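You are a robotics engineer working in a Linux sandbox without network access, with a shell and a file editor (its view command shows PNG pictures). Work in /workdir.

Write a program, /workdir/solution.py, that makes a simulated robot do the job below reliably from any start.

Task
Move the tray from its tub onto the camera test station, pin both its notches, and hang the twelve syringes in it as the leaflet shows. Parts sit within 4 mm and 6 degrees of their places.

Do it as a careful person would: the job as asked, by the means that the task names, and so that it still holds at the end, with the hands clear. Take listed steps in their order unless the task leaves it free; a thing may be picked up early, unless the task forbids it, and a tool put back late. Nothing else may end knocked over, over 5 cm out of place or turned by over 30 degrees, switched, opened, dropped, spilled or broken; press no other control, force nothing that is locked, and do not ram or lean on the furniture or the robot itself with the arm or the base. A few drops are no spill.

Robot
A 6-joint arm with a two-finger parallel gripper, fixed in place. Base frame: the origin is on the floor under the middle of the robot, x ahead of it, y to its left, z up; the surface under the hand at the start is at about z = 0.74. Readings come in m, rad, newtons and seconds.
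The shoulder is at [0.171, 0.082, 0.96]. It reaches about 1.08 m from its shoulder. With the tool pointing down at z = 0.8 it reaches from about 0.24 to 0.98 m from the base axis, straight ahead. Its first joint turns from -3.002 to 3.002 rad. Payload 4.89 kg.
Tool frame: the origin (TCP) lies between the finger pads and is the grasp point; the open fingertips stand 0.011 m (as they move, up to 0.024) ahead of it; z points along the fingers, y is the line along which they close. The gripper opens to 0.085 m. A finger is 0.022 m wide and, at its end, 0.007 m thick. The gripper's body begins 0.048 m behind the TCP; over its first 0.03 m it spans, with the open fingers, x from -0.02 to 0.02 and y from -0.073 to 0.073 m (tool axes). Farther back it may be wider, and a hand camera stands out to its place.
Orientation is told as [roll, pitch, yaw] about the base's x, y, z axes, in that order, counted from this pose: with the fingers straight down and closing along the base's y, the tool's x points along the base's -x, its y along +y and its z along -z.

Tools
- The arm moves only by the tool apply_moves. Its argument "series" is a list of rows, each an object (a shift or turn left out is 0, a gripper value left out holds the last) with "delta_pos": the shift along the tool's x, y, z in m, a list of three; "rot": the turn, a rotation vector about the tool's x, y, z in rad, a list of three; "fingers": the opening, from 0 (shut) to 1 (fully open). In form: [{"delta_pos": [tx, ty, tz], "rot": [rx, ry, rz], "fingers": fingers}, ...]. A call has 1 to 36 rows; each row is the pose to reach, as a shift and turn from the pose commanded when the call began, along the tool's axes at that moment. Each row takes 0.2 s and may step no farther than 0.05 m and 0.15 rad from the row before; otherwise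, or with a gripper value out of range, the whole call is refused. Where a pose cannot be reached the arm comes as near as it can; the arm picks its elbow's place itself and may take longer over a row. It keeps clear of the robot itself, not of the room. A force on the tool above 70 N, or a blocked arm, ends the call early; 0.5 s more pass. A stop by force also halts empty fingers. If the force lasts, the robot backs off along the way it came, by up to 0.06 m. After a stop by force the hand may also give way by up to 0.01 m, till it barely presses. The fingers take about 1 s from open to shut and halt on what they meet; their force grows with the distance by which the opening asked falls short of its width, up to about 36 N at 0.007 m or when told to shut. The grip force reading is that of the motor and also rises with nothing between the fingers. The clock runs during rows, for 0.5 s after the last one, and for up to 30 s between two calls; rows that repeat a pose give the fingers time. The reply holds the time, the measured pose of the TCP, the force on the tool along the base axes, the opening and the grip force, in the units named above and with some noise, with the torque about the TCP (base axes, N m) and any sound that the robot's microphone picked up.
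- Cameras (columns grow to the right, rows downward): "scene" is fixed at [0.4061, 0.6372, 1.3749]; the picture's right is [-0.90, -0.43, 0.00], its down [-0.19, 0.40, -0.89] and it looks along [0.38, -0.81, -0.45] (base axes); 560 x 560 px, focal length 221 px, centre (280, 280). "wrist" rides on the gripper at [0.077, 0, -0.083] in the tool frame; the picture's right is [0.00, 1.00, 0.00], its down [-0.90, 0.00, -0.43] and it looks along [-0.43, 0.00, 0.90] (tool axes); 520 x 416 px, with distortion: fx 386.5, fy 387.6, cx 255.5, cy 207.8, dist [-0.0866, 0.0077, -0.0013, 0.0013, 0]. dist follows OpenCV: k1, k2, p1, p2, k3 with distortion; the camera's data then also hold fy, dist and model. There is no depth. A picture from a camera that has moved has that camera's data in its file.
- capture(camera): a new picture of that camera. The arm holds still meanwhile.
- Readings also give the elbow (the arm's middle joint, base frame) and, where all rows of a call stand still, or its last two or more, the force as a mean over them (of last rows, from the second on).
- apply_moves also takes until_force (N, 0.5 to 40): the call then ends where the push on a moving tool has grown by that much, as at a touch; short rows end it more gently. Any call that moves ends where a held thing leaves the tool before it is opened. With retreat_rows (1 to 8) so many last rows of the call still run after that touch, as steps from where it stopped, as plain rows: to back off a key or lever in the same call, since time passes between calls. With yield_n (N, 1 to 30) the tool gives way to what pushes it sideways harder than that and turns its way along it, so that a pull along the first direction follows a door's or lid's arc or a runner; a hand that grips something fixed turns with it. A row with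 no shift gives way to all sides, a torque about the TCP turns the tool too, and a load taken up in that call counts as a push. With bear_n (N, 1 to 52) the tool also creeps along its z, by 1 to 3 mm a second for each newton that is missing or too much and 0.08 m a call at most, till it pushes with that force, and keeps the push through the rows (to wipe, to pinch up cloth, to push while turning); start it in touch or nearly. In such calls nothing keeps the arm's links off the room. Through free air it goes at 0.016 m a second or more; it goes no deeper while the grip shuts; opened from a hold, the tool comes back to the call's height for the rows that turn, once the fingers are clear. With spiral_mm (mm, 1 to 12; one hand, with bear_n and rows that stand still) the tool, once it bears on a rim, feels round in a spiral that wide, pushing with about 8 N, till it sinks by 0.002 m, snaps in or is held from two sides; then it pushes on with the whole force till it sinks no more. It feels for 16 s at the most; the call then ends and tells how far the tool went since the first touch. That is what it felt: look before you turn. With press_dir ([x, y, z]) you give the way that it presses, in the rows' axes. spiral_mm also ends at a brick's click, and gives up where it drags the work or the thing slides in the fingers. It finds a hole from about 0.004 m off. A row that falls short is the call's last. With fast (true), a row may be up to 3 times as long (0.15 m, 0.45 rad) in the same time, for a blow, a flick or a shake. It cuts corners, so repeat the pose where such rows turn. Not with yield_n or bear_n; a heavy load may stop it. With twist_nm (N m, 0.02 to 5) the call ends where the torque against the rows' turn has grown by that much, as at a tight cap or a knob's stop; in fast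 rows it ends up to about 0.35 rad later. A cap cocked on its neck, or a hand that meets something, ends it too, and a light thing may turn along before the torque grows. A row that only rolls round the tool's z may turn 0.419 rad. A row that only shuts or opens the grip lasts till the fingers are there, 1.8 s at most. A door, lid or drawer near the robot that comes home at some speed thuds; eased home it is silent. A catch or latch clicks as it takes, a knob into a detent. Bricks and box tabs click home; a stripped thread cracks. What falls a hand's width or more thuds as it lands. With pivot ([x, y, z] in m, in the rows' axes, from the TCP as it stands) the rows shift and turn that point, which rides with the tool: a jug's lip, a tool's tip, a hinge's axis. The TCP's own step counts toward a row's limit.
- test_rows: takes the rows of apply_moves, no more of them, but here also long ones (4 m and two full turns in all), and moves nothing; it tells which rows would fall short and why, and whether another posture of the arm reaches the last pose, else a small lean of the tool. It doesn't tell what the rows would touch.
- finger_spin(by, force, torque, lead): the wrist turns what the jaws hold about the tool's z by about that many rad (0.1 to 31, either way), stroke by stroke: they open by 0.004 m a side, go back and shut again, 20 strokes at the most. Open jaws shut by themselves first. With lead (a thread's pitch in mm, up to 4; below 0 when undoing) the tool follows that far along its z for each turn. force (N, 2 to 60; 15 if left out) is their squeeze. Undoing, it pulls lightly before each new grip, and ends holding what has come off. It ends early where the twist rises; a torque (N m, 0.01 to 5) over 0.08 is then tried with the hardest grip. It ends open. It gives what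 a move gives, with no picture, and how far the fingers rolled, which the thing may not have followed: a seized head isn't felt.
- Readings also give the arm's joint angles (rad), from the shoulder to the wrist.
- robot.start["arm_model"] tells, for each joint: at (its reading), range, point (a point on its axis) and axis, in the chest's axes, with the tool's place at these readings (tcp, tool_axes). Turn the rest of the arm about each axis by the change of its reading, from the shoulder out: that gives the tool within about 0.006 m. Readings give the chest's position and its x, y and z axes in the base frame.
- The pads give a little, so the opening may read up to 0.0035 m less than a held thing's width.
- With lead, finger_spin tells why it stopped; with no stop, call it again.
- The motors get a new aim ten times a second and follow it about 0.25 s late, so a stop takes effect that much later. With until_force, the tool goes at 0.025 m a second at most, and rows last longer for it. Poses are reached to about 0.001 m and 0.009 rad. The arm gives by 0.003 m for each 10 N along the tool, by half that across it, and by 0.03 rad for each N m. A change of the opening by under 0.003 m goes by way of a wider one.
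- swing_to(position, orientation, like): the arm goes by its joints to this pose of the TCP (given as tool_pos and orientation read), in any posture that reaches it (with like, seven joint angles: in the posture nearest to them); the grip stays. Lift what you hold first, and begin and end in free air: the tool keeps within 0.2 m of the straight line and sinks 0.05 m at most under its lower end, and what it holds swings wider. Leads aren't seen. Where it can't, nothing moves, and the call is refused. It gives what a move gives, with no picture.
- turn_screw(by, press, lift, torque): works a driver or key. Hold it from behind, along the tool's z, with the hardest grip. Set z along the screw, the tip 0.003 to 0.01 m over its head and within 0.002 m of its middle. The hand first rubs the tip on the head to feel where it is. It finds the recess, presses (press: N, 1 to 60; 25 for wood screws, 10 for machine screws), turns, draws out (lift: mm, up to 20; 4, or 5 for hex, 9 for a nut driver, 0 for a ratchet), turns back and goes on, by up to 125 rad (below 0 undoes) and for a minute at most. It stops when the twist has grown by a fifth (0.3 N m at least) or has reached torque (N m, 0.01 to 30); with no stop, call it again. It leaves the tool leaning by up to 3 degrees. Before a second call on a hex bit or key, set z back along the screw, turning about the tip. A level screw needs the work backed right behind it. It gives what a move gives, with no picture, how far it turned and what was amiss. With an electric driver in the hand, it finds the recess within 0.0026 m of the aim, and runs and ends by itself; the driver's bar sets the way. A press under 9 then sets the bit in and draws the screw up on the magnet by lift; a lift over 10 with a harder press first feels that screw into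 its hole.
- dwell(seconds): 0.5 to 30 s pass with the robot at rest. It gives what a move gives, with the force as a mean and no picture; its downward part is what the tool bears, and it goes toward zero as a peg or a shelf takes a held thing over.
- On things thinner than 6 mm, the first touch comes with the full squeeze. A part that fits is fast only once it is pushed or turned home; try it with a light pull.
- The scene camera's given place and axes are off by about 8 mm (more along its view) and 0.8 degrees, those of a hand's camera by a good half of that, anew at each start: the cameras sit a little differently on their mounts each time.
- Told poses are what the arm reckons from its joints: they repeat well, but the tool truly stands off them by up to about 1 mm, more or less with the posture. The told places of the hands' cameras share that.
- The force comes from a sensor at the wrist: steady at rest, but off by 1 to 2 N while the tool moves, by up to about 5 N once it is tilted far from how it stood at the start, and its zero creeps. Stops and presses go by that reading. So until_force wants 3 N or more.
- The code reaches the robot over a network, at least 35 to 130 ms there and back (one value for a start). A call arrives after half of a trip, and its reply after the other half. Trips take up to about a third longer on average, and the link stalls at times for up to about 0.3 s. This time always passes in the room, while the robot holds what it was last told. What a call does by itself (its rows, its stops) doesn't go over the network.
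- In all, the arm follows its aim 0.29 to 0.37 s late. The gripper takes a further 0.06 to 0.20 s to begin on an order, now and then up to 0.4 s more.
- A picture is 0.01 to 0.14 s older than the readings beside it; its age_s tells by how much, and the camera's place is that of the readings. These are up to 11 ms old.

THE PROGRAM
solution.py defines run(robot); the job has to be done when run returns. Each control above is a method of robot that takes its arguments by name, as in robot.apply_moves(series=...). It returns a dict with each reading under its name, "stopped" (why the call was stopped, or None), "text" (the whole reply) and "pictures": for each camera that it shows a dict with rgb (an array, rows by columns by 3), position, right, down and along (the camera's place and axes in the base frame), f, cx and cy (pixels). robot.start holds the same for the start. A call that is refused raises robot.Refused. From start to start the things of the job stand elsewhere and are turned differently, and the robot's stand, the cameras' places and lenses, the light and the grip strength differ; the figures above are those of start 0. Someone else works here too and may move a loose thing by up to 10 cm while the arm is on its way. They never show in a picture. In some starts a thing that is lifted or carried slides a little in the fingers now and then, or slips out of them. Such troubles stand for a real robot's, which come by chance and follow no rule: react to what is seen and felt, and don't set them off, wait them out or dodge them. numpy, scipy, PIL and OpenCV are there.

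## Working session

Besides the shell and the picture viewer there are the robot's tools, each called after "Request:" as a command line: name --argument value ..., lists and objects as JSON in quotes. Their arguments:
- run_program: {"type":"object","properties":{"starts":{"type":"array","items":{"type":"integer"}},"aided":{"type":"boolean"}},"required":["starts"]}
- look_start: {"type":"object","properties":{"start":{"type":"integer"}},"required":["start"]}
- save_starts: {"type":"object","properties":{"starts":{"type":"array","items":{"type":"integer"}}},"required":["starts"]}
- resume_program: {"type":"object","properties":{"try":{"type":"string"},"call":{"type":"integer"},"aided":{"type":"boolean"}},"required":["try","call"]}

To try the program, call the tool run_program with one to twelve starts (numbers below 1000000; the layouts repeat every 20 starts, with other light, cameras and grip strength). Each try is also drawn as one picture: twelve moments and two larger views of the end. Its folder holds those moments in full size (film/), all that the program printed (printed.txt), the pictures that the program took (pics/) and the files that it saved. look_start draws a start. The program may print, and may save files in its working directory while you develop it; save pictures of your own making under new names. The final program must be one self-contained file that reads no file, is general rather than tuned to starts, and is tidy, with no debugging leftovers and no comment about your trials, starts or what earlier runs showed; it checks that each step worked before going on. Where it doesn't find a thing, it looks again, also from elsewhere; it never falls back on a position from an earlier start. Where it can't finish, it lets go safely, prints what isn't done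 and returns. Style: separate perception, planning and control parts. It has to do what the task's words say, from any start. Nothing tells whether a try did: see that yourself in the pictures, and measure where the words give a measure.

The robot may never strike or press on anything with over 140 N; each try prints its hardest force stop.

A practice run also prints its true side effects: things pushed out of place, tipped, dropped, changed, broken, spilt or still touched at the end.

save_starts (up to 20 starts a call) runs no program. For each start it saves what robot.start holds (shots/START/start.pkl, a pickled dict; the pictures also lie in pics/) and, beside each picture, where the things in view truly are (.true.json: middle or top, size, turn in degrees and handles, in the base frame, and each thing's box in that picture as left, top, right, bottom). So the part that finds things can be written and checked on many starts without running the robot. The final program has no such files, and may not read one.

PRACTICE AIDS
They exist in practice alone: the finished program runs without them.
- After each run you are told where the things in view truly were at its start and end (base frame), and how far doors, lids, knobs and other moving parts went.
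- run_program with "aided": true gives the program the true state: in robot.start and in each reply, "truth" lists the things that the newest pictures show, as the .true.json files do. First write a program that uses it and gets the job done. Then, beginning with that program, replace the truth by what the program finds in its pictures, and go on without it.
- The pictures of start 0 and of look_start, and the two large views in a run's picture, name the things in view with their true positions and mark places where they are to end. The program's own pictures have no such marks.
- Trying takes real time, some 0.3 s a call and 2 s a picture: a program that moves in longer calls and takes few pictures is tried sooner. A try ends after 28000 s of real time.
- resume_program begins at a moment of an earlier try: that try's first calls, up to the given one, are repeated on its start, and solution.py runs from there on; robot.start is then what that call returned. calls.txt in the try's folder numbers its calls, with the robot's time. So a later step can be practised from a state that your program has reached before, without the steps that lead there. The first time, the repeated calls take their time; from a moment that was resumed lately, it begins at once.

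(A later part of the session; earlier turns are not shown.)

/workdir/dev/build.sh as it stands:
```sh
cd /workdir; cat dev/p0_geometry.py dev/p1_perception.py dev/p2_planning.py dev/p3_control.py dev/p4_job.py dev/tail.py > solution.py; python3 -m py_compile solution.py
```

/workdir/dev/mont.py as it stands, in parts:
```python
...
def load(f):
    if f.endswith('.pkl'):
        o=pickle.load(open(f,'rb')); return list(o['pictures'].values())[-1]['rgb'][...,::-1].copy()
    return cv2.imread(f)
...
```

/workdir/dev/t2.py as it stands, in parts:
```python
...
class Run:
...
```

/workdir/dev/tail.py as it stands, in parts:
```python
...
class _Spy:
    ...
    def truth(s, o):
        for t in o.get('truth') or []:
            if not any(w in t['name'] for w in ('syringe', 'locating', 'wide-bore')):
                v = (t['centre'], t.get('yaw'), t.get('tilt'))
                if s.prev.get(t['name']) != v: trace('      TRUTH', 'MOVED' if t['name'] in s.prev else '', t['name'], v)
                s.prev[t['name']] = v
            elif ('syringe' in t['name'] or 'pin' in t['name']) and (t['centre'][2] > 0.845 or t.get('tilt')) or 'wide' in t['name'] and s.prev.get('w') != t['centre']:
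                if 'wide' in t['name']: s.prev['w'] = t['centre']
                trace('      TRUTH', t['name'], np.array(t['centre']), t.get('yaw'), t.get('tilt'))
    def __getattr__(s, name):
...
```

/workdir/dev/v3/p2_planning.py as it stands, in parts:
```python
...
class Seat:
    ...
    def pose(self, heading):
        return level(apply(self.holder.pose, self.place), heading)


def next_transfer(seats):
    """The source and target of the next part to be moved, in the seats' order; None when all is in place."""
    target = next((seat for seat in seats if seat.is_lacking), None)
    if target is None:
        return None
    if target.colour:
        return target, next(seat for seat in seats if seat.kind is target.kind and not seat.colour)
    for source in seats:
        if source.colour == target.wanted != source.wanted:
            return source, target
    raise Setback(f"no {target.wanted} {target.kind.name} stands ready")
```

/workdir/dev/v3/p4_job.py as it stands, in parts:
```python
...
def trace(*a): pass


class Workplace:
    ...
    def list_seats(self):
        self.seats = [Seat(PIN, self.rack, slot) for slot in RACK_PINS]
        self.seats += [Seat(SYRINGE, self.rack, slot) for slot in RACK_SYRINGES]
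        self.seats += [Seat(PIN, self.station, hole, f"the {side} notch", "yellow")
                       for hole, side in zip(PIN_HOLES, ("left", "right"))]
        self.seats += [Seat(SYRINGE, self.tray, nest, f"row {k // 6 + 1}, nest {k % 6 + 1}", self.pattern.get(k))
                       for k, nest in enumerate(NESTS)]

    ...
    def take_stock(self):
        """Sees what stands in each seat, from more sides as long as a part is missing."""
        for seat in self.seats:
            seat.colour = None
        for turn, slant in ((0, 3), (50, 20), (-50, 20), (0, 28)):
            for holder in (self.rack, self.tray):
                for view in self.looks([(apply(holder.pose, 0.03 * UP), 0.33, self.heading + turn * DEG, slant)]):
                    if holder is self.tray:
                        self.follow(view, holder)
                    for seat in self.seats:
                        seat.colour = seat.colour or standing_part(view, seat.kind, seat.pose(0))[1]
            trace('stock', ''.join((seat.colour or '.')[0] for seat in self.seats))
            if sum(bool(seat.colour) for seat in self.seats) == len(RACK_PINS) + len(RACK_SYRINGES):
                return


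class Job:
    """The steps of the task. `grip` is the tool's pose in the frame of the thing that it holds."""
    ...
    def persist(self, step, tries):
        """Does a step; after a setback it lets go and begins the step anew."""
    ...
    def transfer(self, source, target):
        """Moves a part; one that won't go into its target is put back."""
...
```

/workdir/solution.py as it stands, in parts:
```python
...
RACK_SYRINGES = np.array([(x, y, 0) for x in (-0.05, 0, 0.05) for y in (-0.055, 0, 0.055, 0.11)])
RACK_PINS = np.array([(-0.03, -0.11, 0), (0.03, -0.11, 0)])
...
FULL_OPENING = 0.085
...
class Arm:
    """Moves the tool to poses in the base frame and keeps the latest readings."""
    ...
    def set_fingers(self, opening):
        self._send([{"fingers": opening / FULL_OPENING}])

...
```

```bash
cd /workdir; python3 dev/summ.py runs/012_start40 runs/011_start40 | cut -c1-250; sed -n '/#228/,/#242/p' runs/011_start40/log.txt | cut -c1-260; echo; sed -n '/#228/,/#245/p' runs/012_start40/log.txt | cut -c1-220; head -12 runs/011_start40/calls.txt | cut -c1-200
```

```text
===== runs/012_start40
   last #285 Done: the tray is pinned on the station and holds the syringes as the leaflet shows.

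===== runs/011_start40
  SYRINGE row 1, n #84 held [ 0.1439  0.3343 -7.6831] [ 0.3149  0.1737 -0.005 ] 0.944 [ 0.6006 -0.2394  0.9997]
  SYRINGE row 3, n #203 held [ 0.3269  0.4164 -8.0977] [-0.6353  0.1412  0.0325] 0.955 [ 0.6088 -0.3886  0.998 ]
  SYRINGE row 4, n #238 #238 apply_moves t 431.2 [ 0.7603 -0.1501  1.0419] [-0.005 -0.007 -0.784] F [1.2, 2.5, -0.2] w 0.0 28.5 stopped in row 10: the held thing left the tool; the commanded pose is now the measured one heard: thud
  SYRINGE row 4, n #238 SETBACK in delivery stopped in row 10: the held thing left the tool; the commanded pose is now the measured one
  SYRINGE row 4, n #238 SETBACK stopped in row 10: the held thing left the tool; the commanded pose is now the measured one
  SYRINGE row 4, n #255 SETBACK no red syringe stands ready
  SYRINGE row 4, n #272 SETBACK no red syringe stands ready
  SYRINGE row 4, n #289 SETBACK no red syringe stands ready
  SYRINGE row 4, n #306 SETBACK no red syringe stands ready
   last #324 d syringe stands ready
Trying again: no red syringe stands ready
Trying again: no red syringe stands ready
Trying again: no red syringe stands ready
Gave up: no red syringe stands ready
Not done: the red syringe in row 4, nest 2; the green syringe in row 4, nest 4; the blue syringe in row 4, nest 6

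   #228 apply_moves t 416.0 [ 0.7409 -0.1417  0.8778] [ 0.007  0.007 -0.785] F [0.9, -0.1, -0.2] w 0.032 0.0 
   #229 apply_moves t 417.4 [ 0.7411 -0.1415  0.9377] [ 0.005 -0.003 -0.785] F [0.2, -0.1, -0.5] w 0.032 0.1 
   #230 capture
standing [-0.1658  0.1586 -0.0112] [-0.2464 -1.1618  0.0002] 1.0 red
SYRINGE row 4, nest 2 red
   #231 apply_moves t 420.4 [ 0.7176 -0.3567  0.9259] [ 0.     0.002 -0.785] F [1.1, -0.4, -0.5] w 0.032 0.1 
   #232 capture
standing [-0.0295 -0.2681 -0.0116] [-0.4073 -7.5571  0.001 ] 1.0 red
   #233 apply_moves t 421.6 [ 0.7184 -0.3564  0.9076] [ 0.     0.002 -0.785] F [0.6, -0.4, -0.2] w 0.032 0.1 
   #234 apply_moves t 424.5 [ 0.718  -0.357   0.8656] [-0.004 -0.005 -0.786] F [0.6, 0.1, -0.2] w 0.032 0.1 
   #235 apply_moves t 425.9 [ 0.7179 -0.357   0.8655] [-0.004 -0.005 -0.786] F [0.6, 0.1, 0.0] w 0.018 33.0 
   #236 apply_moves t 428.6 [ 0.7176 -0.3572  1.0407] [-0.004 -0.005 -0.786] F [0.8, 0.2, -0.7] w 0.018 32.6 
   #237 capture
held [-0.1007 -0.2371 -0.1209] [-0.0774 -0.1328 -0.0003] 0.843 [ 0.7173 -0.3568  1.0068]
   #238 apply_moves t 431.2 [ 0.7603 -0.1501  1.0419] [-0.005 -0.007 -0.784] F [1.2, 2.5, -0.2] w 0.0 28.5 stopped in row 10: the held thing left the tool; the commanded pose is now the measured one heard: thud
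SETBACK in delivery stopped in row 10: the held thing left the tool; the commanded pose is now the measured one
SETBACK stopped in row 10: the held thing left the tool; the commanded pose is now the measured one
   #239 apply_moves t 432.3 [ 0.7596 -0.154   1.0424] [-0.007 -0.007 -0.786] F [0.6, 0.1, -0.3] w 0.0 27.8 
   #240 apply_moves t 434.7 [ 0.6205 -0.33    1.0849] [ 0.     0.382 -0.787] F [-0.6, -0.8, -1.2] w 0.085 0.0 
   #241 capture
local [0.052  0.0318 0.1821] 0.744
   #242 apply_moves t 438.0 [ 0.7832 -0.1115  1.0792] [ 0.002  0.222 -0.784] F [-0.3, -0.4, -0.8] w 0.085 0.1 

   #228 apply_moves t 404.0 [ 0.7397 -0.14    0.8702] [ 0.003 -0.002 -0.78 ] F [0.7, 0.1, -0.1] w 0.029 0.1 
   #229 apply_moves t 405.4 [ 0.7397 -0.1403  0.9305] [ 0.002 -0.007 -0.78 ] F [0.6, -0.5, -0.6] w 0.029 0.0 
   #230 capture
standing [-1.052  -0.3292 -0.1388] [ 2.0336 -0.652  -0.0007] 1.0 red
SYRINGE row 4, nest 2 red
   #231 apply_moves t 408.4 [ 0.718  -0.3568  0.9192] [-0.004  0.002 -0.789] F [0.7, -0.3, -0.1] w 0.032 0.0 
   #232 capture
standing [-0.2646  0.4162  0.0856] [ 0.1626 -5.7326 -0.0011] 1.0 red
   #233 apply_moves t 409.6 [ 0.7183 -0.3563  0.9003] [-0.004  0.002 -0.789] F [0.4, -0.3, -0.4] w 0.032 0.0 
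   #234 apply_moves t 412.5 [ 0.7186 -0.3565  0.8581] [ 0.005 -0.002 -0.789] F [0.9, 0.0, -0.3] w 0.032 0.1 
   #235 apply_moves t 413.9 [ 0.7186 -0.3565  0.8583] [ 0.005 -0.002 -0.789] F [0.7, -0.1, 0.2] w 0.015 33.1 
   #236 apply_moves t 416.4 [ 0.7181 -0.3558  1.0118] [ 0.005 -0.002 -0.789] F [0.5, 0.4, -0.5] w 0.015 33.4 
   #237 capture
      TRUTH red test syringe [ 0.718 -0.356  0.969] 45.0 0
held [ 0.085   0.7195 -0.2407] [ 0.124  -0.012   0.0002] 0.912 [ 0.7182 -0.3551  0.9851]
   #238 apply_moves t 420.1 [ 0.7831 -0.0395  1.0117] [ 0.005 -0.002 -0.789] F [0.9, -0.4, -0.7] w 0.015 33.7 
   #239 capture
      TRUTH red test syringe [ 0.783 -0.039  0.969] 45.0 0
held [ 0.1024 -0.3041  0.2676] [ 0.0742 -0.0637 -0.0005] 0.9 [ 0.783  -0.0391  0.9853]
   #240 apply_moves t 421.3 [ 0.783  -0.0397  1.0118] [ 0.005 -0.002 -0.789] F [0.4, -0.5, -0.6] w 0.015 33.5 
   #241 apply_moves t 424.9 [ 0.7836 -0.0387  0.9572] [-0.003  0.002 -0.789] F [0.7, 0.1, 0.0] w 0.015 33.6 
   #242 capture
      TRUTH red test syringe [ 0.783 -0.039  0.914] 45.0 0
held [ 0.1368  0.0272 -0.2418] [ 0.0291  0.047  -0.0003] 0.9 [ 0.7834 -0.0385  0.9305]
local [ 0.3609 -0.6246  0.0656] 0.744
   #243 apply_moves t 426.1 [ 0.7836 -0.0386  0.9535] [-0.003  0.002 -0.789] F [0.9, -0.2, -0.6] w 0.015 33.4 
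   #244 apply_moves t 431.1 [ 0.7836 -0.0387  0.8706] [ 0.005 -0.001 -0.789] F [0.5, 0.1, -0.6] w 0.015 33.9 stopped in row 20: the force on the tool changed by as much as was asked; the commanded pose now lies on the ro
inserted True [0.3776 0.5057 0.0169]
   #245 apply_moves t 432.1 [ 0.7836 -0.0387  0.8705] [ 0.005 -0.001 -0.789] F [0.8, -0.1, 0.0] w 0.029 0.0 
1 0.1 s capture
2 4.1 s apply_moves
3 4.1 s capture
4 10.1 s apply_moves
5 10.1 s capture
6 15.8 s apply_moves
7 15.9 s capture
8 21.6 s apply_moves
9 21.7 s capture
10 27.8 s apply_moves
11 27.8 s capture
12 31.1 s apply_moves
```

```bash
cd /workdir; cat > /tmp/a.py <<'EOF'
__name__='x'; exec(open('/workdir/dev/t2.py').read())
r=Run('/workdir/runs/011_start40')
print([n for n in r.pic if 238<n<258])
L=[cv2.imread(r.pic[n]) for n in r.pic if 238<n<258]
im=np.vstack([np.hstack(L[:3]),np.hstack(L[3:6])]); cv2.imwrite('/workdir/tmp/m.png',im)
EOF
python3 /tmp/a.py
```

```text
[241, 243, 245, 247, 249, 251, 253, 255]
```

View /workdir/tmp/m.png

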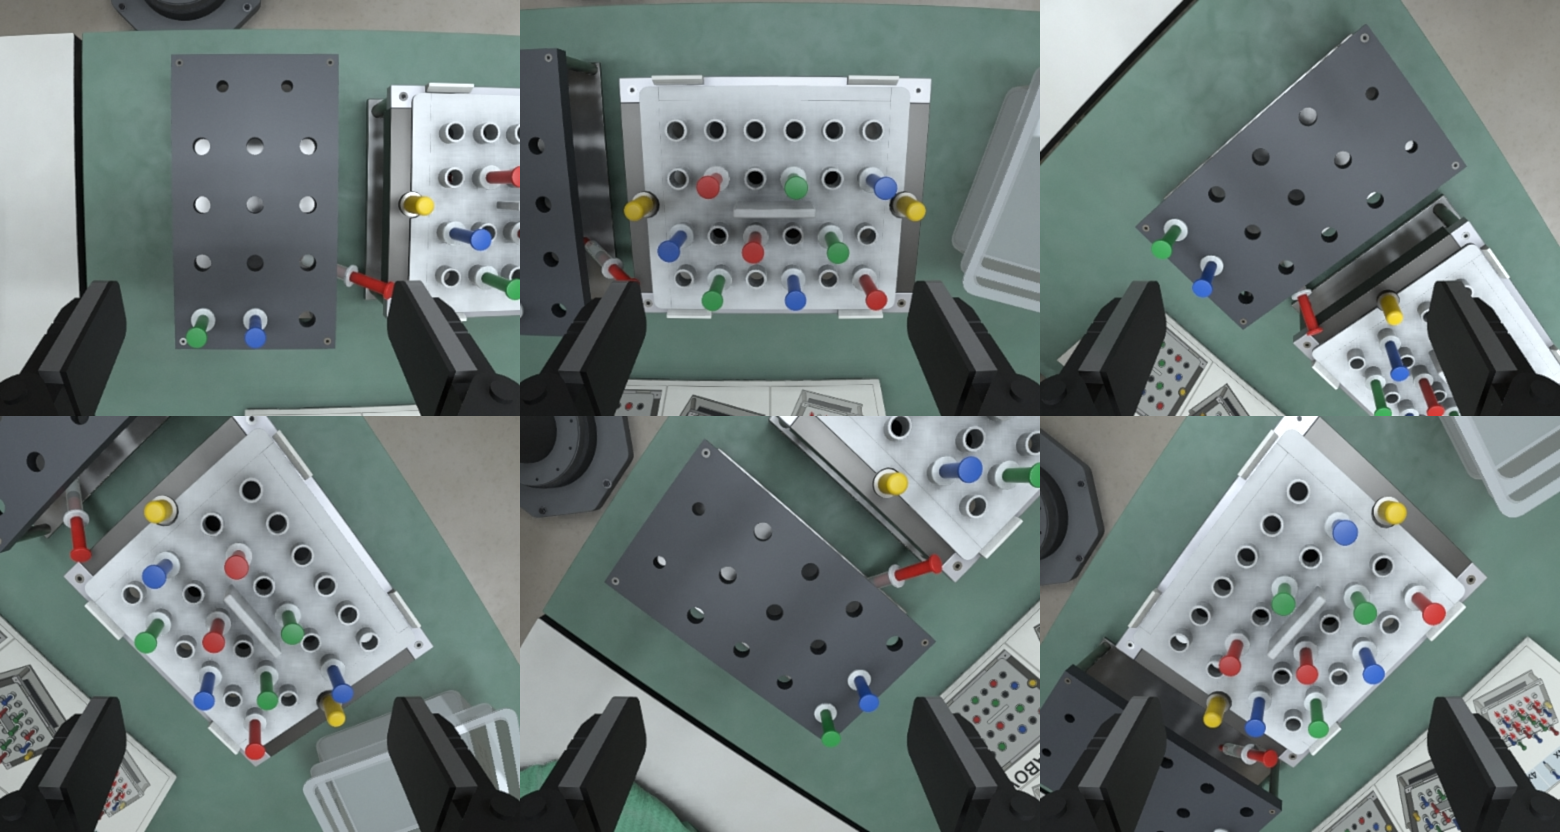

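```bash
cd /workdir; cat > /tmp/a.py <<'EOF'
import glob,re,numpy as np
def nums(s): return [float(x) for x in re.findall(r'-?\d+\.?\d*(?:e-?\d+)?',s)]
for d in sorted(glob.glob('runs/01[1-4]_*'))+sorted(glob.glob('runs/00[89]_*'))+sorted(glob.glob('runs/010_*')):
    try: L=open(d+'/log.txt').read().split('\n')
    except: continue
    cur='tray';k=0;out=[]
    for l in L:
        if l.startswith(('PIN','SYR')): cur=l[:3];k=0
        if l.startswith('held'):
            n=nums(l);k+=1
            if abs(n[2])>2: out.append('%s/%d:%.1f'%(cur,k,n[2]))
        if 'left the tool' in l and '#' in l: out.append('DROP')
    print(d[5:],' '.join(out))
EOF
python3 /tmp/a.py
```

```text
011_start34 SYR/3:2.1
011_start36 
011_start40 SYR/1:-7.7 SYR/1:-8.1 DROP
011_start47 SYR/2:3.2
012_start36 
012_start40 
013_start30 
013_start31 SYR/1:-3.8 SYR/1:-3.7
013_start32 SYR/1:-2.3
013_start33 SYR/5:-8.0 SYR/6:3.2 SYR/2:-3.2
013_start35 
013_start37 
013_start38 
013_start39 
013_start41 
013_start42 
013_start43 SYR/9:-5.2
013_start44 
014_start45 
014_start46 SYR/1:-2.1
014_start48 
014_start49 
014_start50 
014_start51 
014_start52 SYR/1:-2.3 SYR/1:-2.4
014_start53 
014_start54 
014_start55 SYR/1:-2.4 SYR/2:-2.0
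014_start56 
014_start60 
008_start0 
008_start1 tray/2:-5.8
008_start2 PIN/1:-2.4 PIN/1:-2.7 SYR/2:-21.1
008_start3 
008_start4 
008_start5 PIN/1:-2.0
008_start6 PIN/2:-2.5
008_start7 PIN/1:-2.1 SYR/1:-2.1 SYR/2:-21.0
009_start10 tray/2:-6.0
009_start11 PIN/1:-2.1
009_start12 
009_start13 PIN/1:-2.3
009_start15 tray/2:-6.2 PIN/1:-2.0
009_start16 SYR/4:-19.2
009_start17 
009_start18 tray/3:-2.8
009_start19 PIN/2:-2.1
009_start20 PIN/1:-2.2
009_start8 PIN/1:-2.0
009_start9 SYR/2:-21.2
010_start2 
010_start21 
010_start22 
010_start23 
010_start24 
010_start25 SYR/1:-30.9 SYR/1:-2.1
010_start26 
010_start27 SYR/2:-28.4
010_start28 
010_start29 
010_start7 SYR/1:-13.8
010_start9 
```

```bash
cd /workdir; python3 - <<'EOF'
import re
p=open('dev/p2_planning.py').read()
old=p[p.index('def next_transfer'):]
new='''def missing_parts(seats):
    """The kinds and colours of the parts that are wanted but stand in no seat."""
    wanted = Counter((seat.kind, seat.wanted) for seat in seats if seat.wanted)
    return list(wanted - Counter((seat.kind, seat.colour) for seat in seats))


def next_transfer(seats):
    """The source and target of the next part that can be moved, pins before syringes, or None."""
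    lacking = [seat for seat in seats if seat.is_lacking]
    for target in (seat for seat in lacking if seat.kind is lacking[0].kind):
        if target.colour:
            return target, next(seat for seat in seats if seat.kind is target.kind and not seat.colour)
        for source in seats:
            if source.colour == target.wanted != source.wanted:
                return source, target
    return None


'''
open('dev/p2_planning.py','w').write(p.replace(old,new))
p=open('dev/p4_job.py').read()
p=p.replace("if sum(bool(seat.colour) for seat in self.seats) == len(RACK_PINS) + len(RACK_SYRINGES):","if not missing_parts(self.seats):")
open('dev/p4_job.py','w').write(p)
EOF
cat > dev/inject.py <<'EOF'
# ---- injected drops
import random, json
_CFG = json.load(open('/workdir/dev/inject.json')) if False else __CFG__
_old_send = Arm._send
_state = dict(rng=None, count=Counter(), kind=None)
_old_deliver = Job.deliver
def _deliver(self, seat, colour, *a, **k):
    _state['kind'] = seat.kind.name if seat.name != 'the rack' else None
    _state['colour'] = colour
    try: return _old_deliver(self, seat, colour, *a, **k)
    finally: _state['kind'] = None
Job.deliver = _deliver
_old_tray = Job.move_tray
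def _move_tray(self):
    _state['kind'] = 'tray'; _state['colour'] = 'tray'
    try: return _old_tray(self)
    finally: _state['kind'] = None
Job.move_tray = _move_tray
def _send(self, rows, **options):
    if _state['rng'] is None: _state['rng'] = random.Random(int(self.robot.start['pictures']['wrist']['rgb'].sum()) + _CFG.get('seed', 0))
    rng, kind = _state['rng'], _state['kind']
    far = max(norm(np.array(r.get('delta_pos', [0, 0, 0]))) for r in rows)
    flat = norm((self.pose[:3, :3] @ np.array(rows[-1].get('delta_pos', [0, 0, 0])))[:2])
    if kind and self.is_holding and not options and far > 0.05 and _state['count'][_state['colour']] < _CFG['each'] and sum(_state['count'].values()) < _CFG['most'] \
            and rng.random() < _CFG.get(kind, 0) * (1 if flat > 0.05 else _CFG.get('lift', 0.3)):
        k = rng.randrange(max(1, len(rows) - 2))
        rows = [dict(r) for r in rows[:k + 4]]
        rows[k]['fingers'] = (self.opening + 0.02) / FULL_OPENING
        _state['count'][_state['colour']] += 1
        trace('NOTE injected drop', kind, _state['colour'], k, 'flat' if flat > 0.05 else 'lift')
        _old_send(self, rows)
        self.robot.dwell(seconds=0.5)
        self.set_fingers(0)
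        return 'the held thing left the tool (injected)'
    return _old_send(self, rows, **options)
Arm._send = _send
EOF
cat > dev/bi.sh <<'EOF'
cd /workdir; sh dev/build.sh; sed "s/^_CFG = .*/_CFG = $1/" dev/inject.py >> solution.py; [ -n "$2" ] && cat $2 >> solution.py; python3 -m py_compile solution.py
EOF
cat > dev/x_data.py <<'EOF'
def _do(self):
    self.persist(self.place.survey, 2)
    self.persist(self.move_tray, 6)
    self.place.list_seats()
    place = self.place
    def fill():
        place.take_stock()
        o = self.arm.robot.capture(camera='wrist')
        for source, target in iter(lambda: next_transfer(place.seats), None):
            trace(source.kind.name.upper(), target.name, source.colour)
            self.transfer(source, target)
    self.persist(fill, 8)
Job.do = _do
EOF
python3 - <<'EOF'
p=open('/workdir/dev/tail.py').read()
p=p.replace("(t['centre'][2] > 0.845 or t.get('tilt'))","(t['centre'][2] > 0.845 or t.get('tilt') or t.get('yaw') not in (44, 45, 46, 89, 90, 91) or not 0.81 < t['centre'][2])")
p=p.replace("trace('      TRUTH', t['name'], np.array(t['centre']), t.get('yaw'), t.get('tilt'))","trace('      TRUTH', t['name'], np.array(t['centre']), t.get('yaw'), t.get('tilt'), {k: v for k, v in t.items() if k not in ('name', 'centre', 'yaw', 'tilt', 'box', 'boxes')} if t.get('tilt') else '')")
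open('/workdir/dev/tail.py','w').write(p)
EOF
sh dev/bi.sh "dict(syringe=0.45, each=1, most=3, lift=0.2)" dev/x_data.py; tail -5 solution.py
```

```text
        for source, target in iter(lambda: next_transfer(place.seats), None):
            trace(source.kind.name.upper(), target.name, source.colour)
            self.transfer(source, target)
    self.persist(fill, 8)
Job.do = _do
```

Request:
run_program --starts '[0,3,7,16]' --aided true

```text
start 0: the program ran to its end; ended at 610 s after 333 calls; force stops 0; side effects: none; picture: runs/015_start0/film.png
truly, at the start (base frame, m): wide-bore test tray middle [1.042, 0.114, 0.826], turned -151.0 degrees; locating pin middle [0.548, -0.216, 0.841], turned 45.0 degrees; locating pin middle [0.506, -0.258, 0.841], turned 45.0 degrees; red test syringe middle [0.718, -0.357, 0.815], turned 45.0 degrees; red test syringe middle [0.679, -0.318, 0.815], turned 45.0 degrees; red test syringe middle [0.64, -0.279, 0.815], turned 45.0 degrees; red test syringe middle [0.601, -0.24, 0.815], turned 45.0 degrees; blue test syringe middle [0.682, -0.392, 0.815], turned 45.0 degrees; blue test syringe middle [0.643, -0.354, 0.815], turned 45.0 degrees; blue test syringe middle [0.605, -0.315, 0.815], turned 45.0 degrees; blue test syringe middle [0.566, -0.276, 0.815], turned 45.0 degrees; green test syringe middle [0.647, -0.428, 0.815], turned 45.0 degrees; green test syringe middle [0.608, -0.389, 0.815], turned 45.0 degrees; green test syringe middle [0.569, -0.35, 0.815], turned 45.0 degrees; green test syringe middle [0.53, -0.311, 0.815], turned 45.0 degrees
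truly, at the end (base frame, m): wide-bore test tray middle [0.795, -0.125, 0.845], turned -135.0 degrees; locating pin middle [0.881, -0.038, 0.834], turned 45.0 degrees; locating pin middle [0.709, -0.209, 0.834], turned 45.0 degrees; red test syringe middle [0.783, -0.042, 0.827], turned 45.0 degrees; red test syringe middle [0.741, -0.144, 0.827], turned 45.0 degrees; red test syringe middle [0.801, -0.156, 0.827], turned 45.0 degrees; red test syringe middle [0.903, -0.114, 0.827], turned 45.0 degrees; blue test syringe middle [0.687, -0.138, 0.827], turned 44.0 degrees; blue test syringe middle [0.836, -0.047, 0.827], turned 44.0 degrees; blue test syringe middle [0.753, -0.204, 0.827], turned 45.0 degrees; blue test syringe middle [0.855, -0.162, 0.827], turned 45.0 degrees; green test syringe middle [0.789, -0.095, 0.827], turned 45.0 degrees; green test syringe middle [0.85, -0.108, 0.827], turned 45.0 degrees; green test syringe middle [0.828, -0.149, 0.853], turned 5.0 degrees; green test syringe middle [0.807, -0.21, 0.827], turned 44.0 degrees; leaflet middle [0.993, -0.423, 0.873], turned -135.0 degrees
Trying again: the held thing left the tool (injected)
Trying again: the held thing left the tool (injected)
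Trying again: the held thing left the tool (injected)
Done: the tray is pinned on the station and holds the syringes as the leaflet shows.

start 3: the program ran to its end; ended at 563 s after 317 calls; force stops 0; side effects: none; picture: runs/015_start3/film.png
truly, at the start (base frame, m): wide-bore test tray middle [0.974, 0.125, 0.826], turned -150.0 degrees; locating pin middle [0.442, -0.18, 0.841], turned 45.0 degrees; locating pin middle [0.4, -0.223, 0.841], turned 45.0 degrees; red test syringe middle [0.612, -0.322, 0.815], turned 45.0 degrees; red test syringe middle [0.573, -0.283, 0.815], turned 45.0 degrees; red test syringe middle [0.534, -0.244, 0.815], turned 45.0 degrees; red test syringe middle [0.495, -0.205, 0.815], turned 45.0 degrees; blue test syringe middle [0.576, -0.357, 0.815], turned 45.0 degrees; blue test syringe middle [0.537, -0.318, 0.815], turned 45.0 degrees; blue test syringe middle [0.499, -0.279, 0.815], turned 45.0 degrees; blue test syringe middle [0.46, -0.24, 0.815], turned 45.0 degrees; green test syringe middle [0.541, -0.392, 0.815], turned 45.0 degrees; green test syringe middle [0.502, -0.354, 0.815], turned 45.0 degrees; green test syringe middle [0.463, -0.315, 0.815], turned 45.0 degrees; green test syringe middle [0.424, -0.276, 0.815], turned 45.0 degrees
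truly, at the end (base frame, m): wide-bore test tray middle [0.69, -0.089, 0.845], turned -135.0 degrees; locating pin middle [0.775, -0.003, 0.834], turned 45.0 degrees; locating pin middle [0.604, -0.174, 0.834], turned 45.0 degrees; red test syringe middle [0.636, -0.107, 0.827], turned 45.0 degrees; red test syringe middle [0.697, -0.12, 0.827], turned 45.0 degrees; red test syringe middle [0.798, -0.078, 0.827], turned 45.0 degrees; red test syringe middle [0.875, -0.218, 0.75], turned 105.0 degrees; blue test syringe middle [0.731, -0.011, 0.827], turned 45.0 degrees; blue test syringe middle [0.618, -0.256, 0.75], turned -113.0 degrees; blue test syringe middle [0.75, -0.126, 0.827], turned 45.0 degrees; green test syringe middle [0.683, -0.059, 0.827], turned 45.0 degrees; green test syringe middle [0.744, -0.072, 0.827], turned 45.0 degrees; green test syringe middle [0.701, -0.174, 0.827], turned 45.0 degrees; green test syringe middle [0.435, -0.287, 0.842], turned 138.0 degrees; leaflet middle [0.877, -0.363, 0.873], turned -151.0 degrees; test tray tub middle [0.974, 0.125, 0.788], turned -150.0 degrees
Trying again: the held thing left the tool (injected)
Trying again: the held thing left the tool (injected)
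Trying again: the held thing left the tool (injected)
Done: the tray is pinned on the station and holds the syringes as the leaflet shows.

start 7: the program ran to its end; ended at 592 s after 317 calls; force stops 0; side effects: none; picture: runs/015_start7/film.png
truly, at the start (base frame, m): wide-bore test tray middle [1.053, 0.119, 0.826], turned -145.0 degrees; locating pin middle [0.548, -0.216, 0.841], turned 45.0 degrees; locating pin middle [0.506, -0.258, 0.841], turned 45.0 degrees; red test syringe middle [0.679, -0.318, 0.815], turned 45.0 degrees; red test syringe middle [0.64, -0.279, 0.815], turned 45.0 degrees; red test syringe middle [0.601, -0.241, 0.815], turned 45.0 degrees; blue test syringe middle [0.643, -0.354, 0.815], turned 45.0 degrees; blue test syringe middle [0.605, -0.315, 0.815], turned 45.0 degrees; blue test syringe middle [0.566, -0.276, 0.815], turned 45.0 degrees; green test syringe middle [0.647, -0.428, 0.815], turned 45.0 degrees; green test syringe middle [0.608, -0.389, 0.815], turned 45.0 degrees; green test syringe middle [0.569, -0.35, 0.815], turned 45.0 degrees; green test syringe middle [0.53, -0.311, 0.815], turned 45.0 degrees
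truly, at the end (base frame, m): wide-bore test tray middle [0.795, -0.124, 0.845], turned -135.0 degrees; locating pin middle [0.881, -0.039, 0.834], turned 45.0 degrees; locating pin middle [0.71, -0.209, 0.834], turned 45.0 degrees; red test syringe middle [0.741, -0.142, 0.827], turned 45.0 degrees; red test syringe middle [0.715, -0.278, 0.845], turned 81.0 degrees; red test syringe middle [0.802, -0.154, 0.827], turned 45.0 degrees; red test syringe middle [0.904, -0.112, 0.827], turned 47.0 degrees; blue test syringe middle [0.837, -0.045, 0.827], turned 45.0 degrees; blue test syringe middle [0.754, -0.202, 0.827], turned 42.0 degrees; blue test syringe middle [0.855, -0.16, 0.827], turned 45.0 degrees; blue test syringe middle [0.872, -0.115, 0.84], turned -43.0 degrees; green test syringe middle [0.789, -0.094, 0.827], turned 45.0 degrees; green test syringe middle [0.677, -0.258, 0.84], turned -27.0 degrees; green test syringe middle [0.85, -0.106, 0.827], turned 45.0 degrees; green test syringe middle [0.807, -0.208, 0.827], turned 45.0 degrees; leaflet middle [1.098, -0.31, 0.873], turned -127.0 degrees
Trying again: the held thing left the tool (injected)
Trying again: the held thing left the tool (injected)
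Trying again: the held thing left the tool (injected)
Done: the tray is pinned on the station and holds the syringes as the leaflet shows.

start 16: the program ran to its end; ended at 576 s after 323 calls; force stops 0; side effects: none; picture: runs/015_start16/film.png
truly, at the start (base frame, m): wide-bore test tray middle [0.652, 0.209, 0.826], turned -101.0 degrees; locating pin middle [0.49, -0.365, 0.841], turned 90.0 degrees; red test syringe middle [0.71, -0.345, 0.815], turned 90.0 degrees; red test syringe middle [0.655, -0.345, 0.815], turned 90.0 degrees; red test syringe middle [0.6, -0.345, 0.815], turned 90.0 degrees; red test syringe middle [0.545, -0.345, 0.815], turned 90.0 degrees; blue test syringe middle [0.71, -0.395, 0.815], turned 90.0 degrees; test tray tub middle [0.652, 0.209, 0.788], turned -101.0 degrees
truly, at the end (base frame, m): wide-bore test tray middle [0.6, -0.124, 0.845], turned -90.0 degrees; locating pin middle [0.6, -0.004, 0.834], turned 90.0 degrees; locating pin middle [0.6, -0.245, 0.834], turned 90.0 degrees; red test syringe middle [0.531, -0.073, 0.827], turned 90.0 degrees; red test syringe middle [0.574, -0.175, 0.827], turned 90.0 degrees; red test syringe middle [0.625, -0.141, 0.827], turned 90.0 degrees; red test syringe middle [0.667, -0.039, 0.827], turned 90.0 degrees; blue test syringe middle [0.574, -0.04, 0.827], turned 90.0 degrees; blue test syringe middle [0.626, -0.209, 0.827], turned 89.0 degrees; blue test syringe middle [0.647, -0.216, 0.84], turned 164.0 degrees; blue test syringe middle [0.668, -0.107, 0.827], turned 90.0 degrees; green test syringe middle [0.532, -0.142, 0.827], turned 90.0 degrees; green test syringe middle [0.574, -0.108, 0.827], turned 90.0 degrees; green test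 syringe middle [0.626, -0.073, 0.827], turned 90.0 degrees; green test syringe middle [0.668, -0.175, 0.827], turned 90.0 degrees; test tray tub middle [0.652, 0.209, 0.788], turned -101.0 degrees
Trying again: the held thing left the tool (injected)
Trying again: the held thing left the tool (injected)
Done: the tray is pinned on the station and holds the syringes as the leaflet shows.
```

```bash
cd /workdir; cat > /tmp/a.py <<'EOF'
__name__='x'; exec(open('/workdir/dev/t2.py').read())
L=[]
for s in (0,3,7,16):
    r=Run('/workdir/runs/015_start%d'%s)
    idx=[i for i,l in enumerate(r.L) if l.startswith('NOTE')]
    for i in idx:
        caps=[int(l.split()[0][1:]) for l in r.L[i:] if 'capture' in l][:2]
        tr=[l for n in caps for l in r.after[n] if 'TRUTH' in l and 'wide' not in l and 'leaflet' not in l]
        print(s,r.L[i],caps,*set(tr),sep='\n    ')
        L.append(np.hstack([cv2.imread(r.pic[n])[:340,60:460] for n in caps]))
while len(L)%2: L.append(L[0]*0)
im=np.vstack([np.hstack(L[k:k+2]) for k in range(0,len(L),2)]); cv2.imwrite('/workdir/tmp/m.png',im)
EOF
python3 /tmp/a.py | cut -c1-220
```

```text
0
    NOTE injected drop syringe red 0 lift
    [89, 91]
0
    NOTE injected drop syringe green 10 flat
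    [156, 158]
    TRUTH green test syringe [ 0.818 -0.147  0.851] -19.0 87 {'size': [0.023, 0.023, 0.124], 'foot_top_z': [0.832, 0.871]}
0
    NOTE injected drop syringe blue 0 lift
    [233, 235]
    TRUTH green test syringe [ 0.828 -0.149  0.853] 5.0 86 {'size': [0.023, 0.023, 0.124], 'foot_top_z': [0.833, 0.873]}
3
    NOTE injected drop syringe red 7 flat
    [93, 95]
    TRUTH red test syringe [ 0.875 -0.218  0.75 ] 105.0 86 {'size': [0.023, 0.023, 0.124], 'foot_top_z': [0.731, 0.769]}
3
    NOTE injected drop syringe green 3 flat
    [155, 157]
    TRUTH green test syringe [ 0.435 -0.287  0.842] 138.0 86 {'size': [0.023, 0.023, 0.124], 'foot_top_z': [0.822, 0.862]}
    TRUTH red test syringe [ 0.875 -0.218  0.75 ] 105.0 86 {'size': [0.023, 0.023, 0.124], 'foot_top_z': [0.731, 0.769]}
3
    NOTE injected drop syringe blue 2 flat
    [234, 236]
    TRUTH green test syringe [ 0.435 -0.287  0.842] 138.0 86 {'size': [0.023, 0.023, 0.124], 'foot_top_z': [0.822, 0.862]}
    TRUTH blue test syringe [ 0.618 -0.256  0.75 ] -113.0 86 {'size': [0.023, 0.023, 0.124], 'foot_top_z': [0.73, 0.77]}
    TRUTH red test syringe [ 0.875 -0.218  0.75 ] 105.0 86 {'size': [0.023, 0.023, 0.124], 'foot_top_z': [0.731, 0.769]}
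7
    NOTE injected drop syringe blue 10 flat
    [110, 112]
    TRUTH blue test syringe [ 0.871 -0.115  0.84 ] -44.0 86 {'size': [0.023, 0.023, 0.124], 'foot_top_z': [0.823, 0.857]}
7
    NOTE injected drop syringe green 7 flat
    [240, 242]
    TRUTH red test syringe [ 0.904 -0.112  0.827] 47.0 0
    TRUTH blue test syringe [ 0.753 -0.201  0.827] 41.0 0
    TRUTH blue test syringe [ 0.872 -0.115  0.84 ] -44.0 86 {'size': [0.023, 0.023, 0.124], 'foot_top_z': [0.823, 0.858]}
    TRUTH green test syringe [ 0.679 -0.262  0.84 ] -50.0 79 {'size': [0.023, 0.023, 0.124], 'foot_top_z': [0.813, 0.868]}
7
    NOTE injected drop syringe red 2 flat
    [285, 287]
    TRUTH green test syringe [ 0.677 -0.258  0.84 ] -27.0 79 {'size': [0.023, 0.023, 0.124], 'foot_top_z': [0.815, 0.865]}
    TRUTH blue test syringe [ 0.871 -0.115  0.84 ] -44.0 86 {'size': [0.023, 0.023, 0.124], 'foot_top_z': [0.822, 0.858]}
    TRUTH blue test syringe [ 0.753 -0.201  0.827] 42.0 0
    TRUTH red test syringe [ 0.904 -0.112  0.827] 47.0 0
    TRUTH red test syringe [ 0.715 -0.278  0.845] 81.0 74 {'size': [0.023, 0.023, 0.124], 'foot_top_z': [0.815, 0.875]}
16
    NOTE injected drop syringe red 7 flat
    [160, 162]
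    TRUTH red test syringe [ 0.6   -0.344  0.969] 90.0 1 {'size': [0.023, 0.023, 0.124], 'foot_top_z': [0.906, 1.031]}
    TRUTH red test syringe [ 0.626 -0.142  0.969] 90.0 1 {'size': [0.023, 0.023, 0.124], 'foot_top_z': [0.906, 1.031]}
16
    NOTE injected drop syringe blue 6 flat
    [206, 208]
    TRUTH blue test syringe [ 0.646 -0.216  0.84 ] 164.0 84 {'size': [0.023, 0.023, 0.124], 'foot_top_z': [0.82, 0.86]}
```

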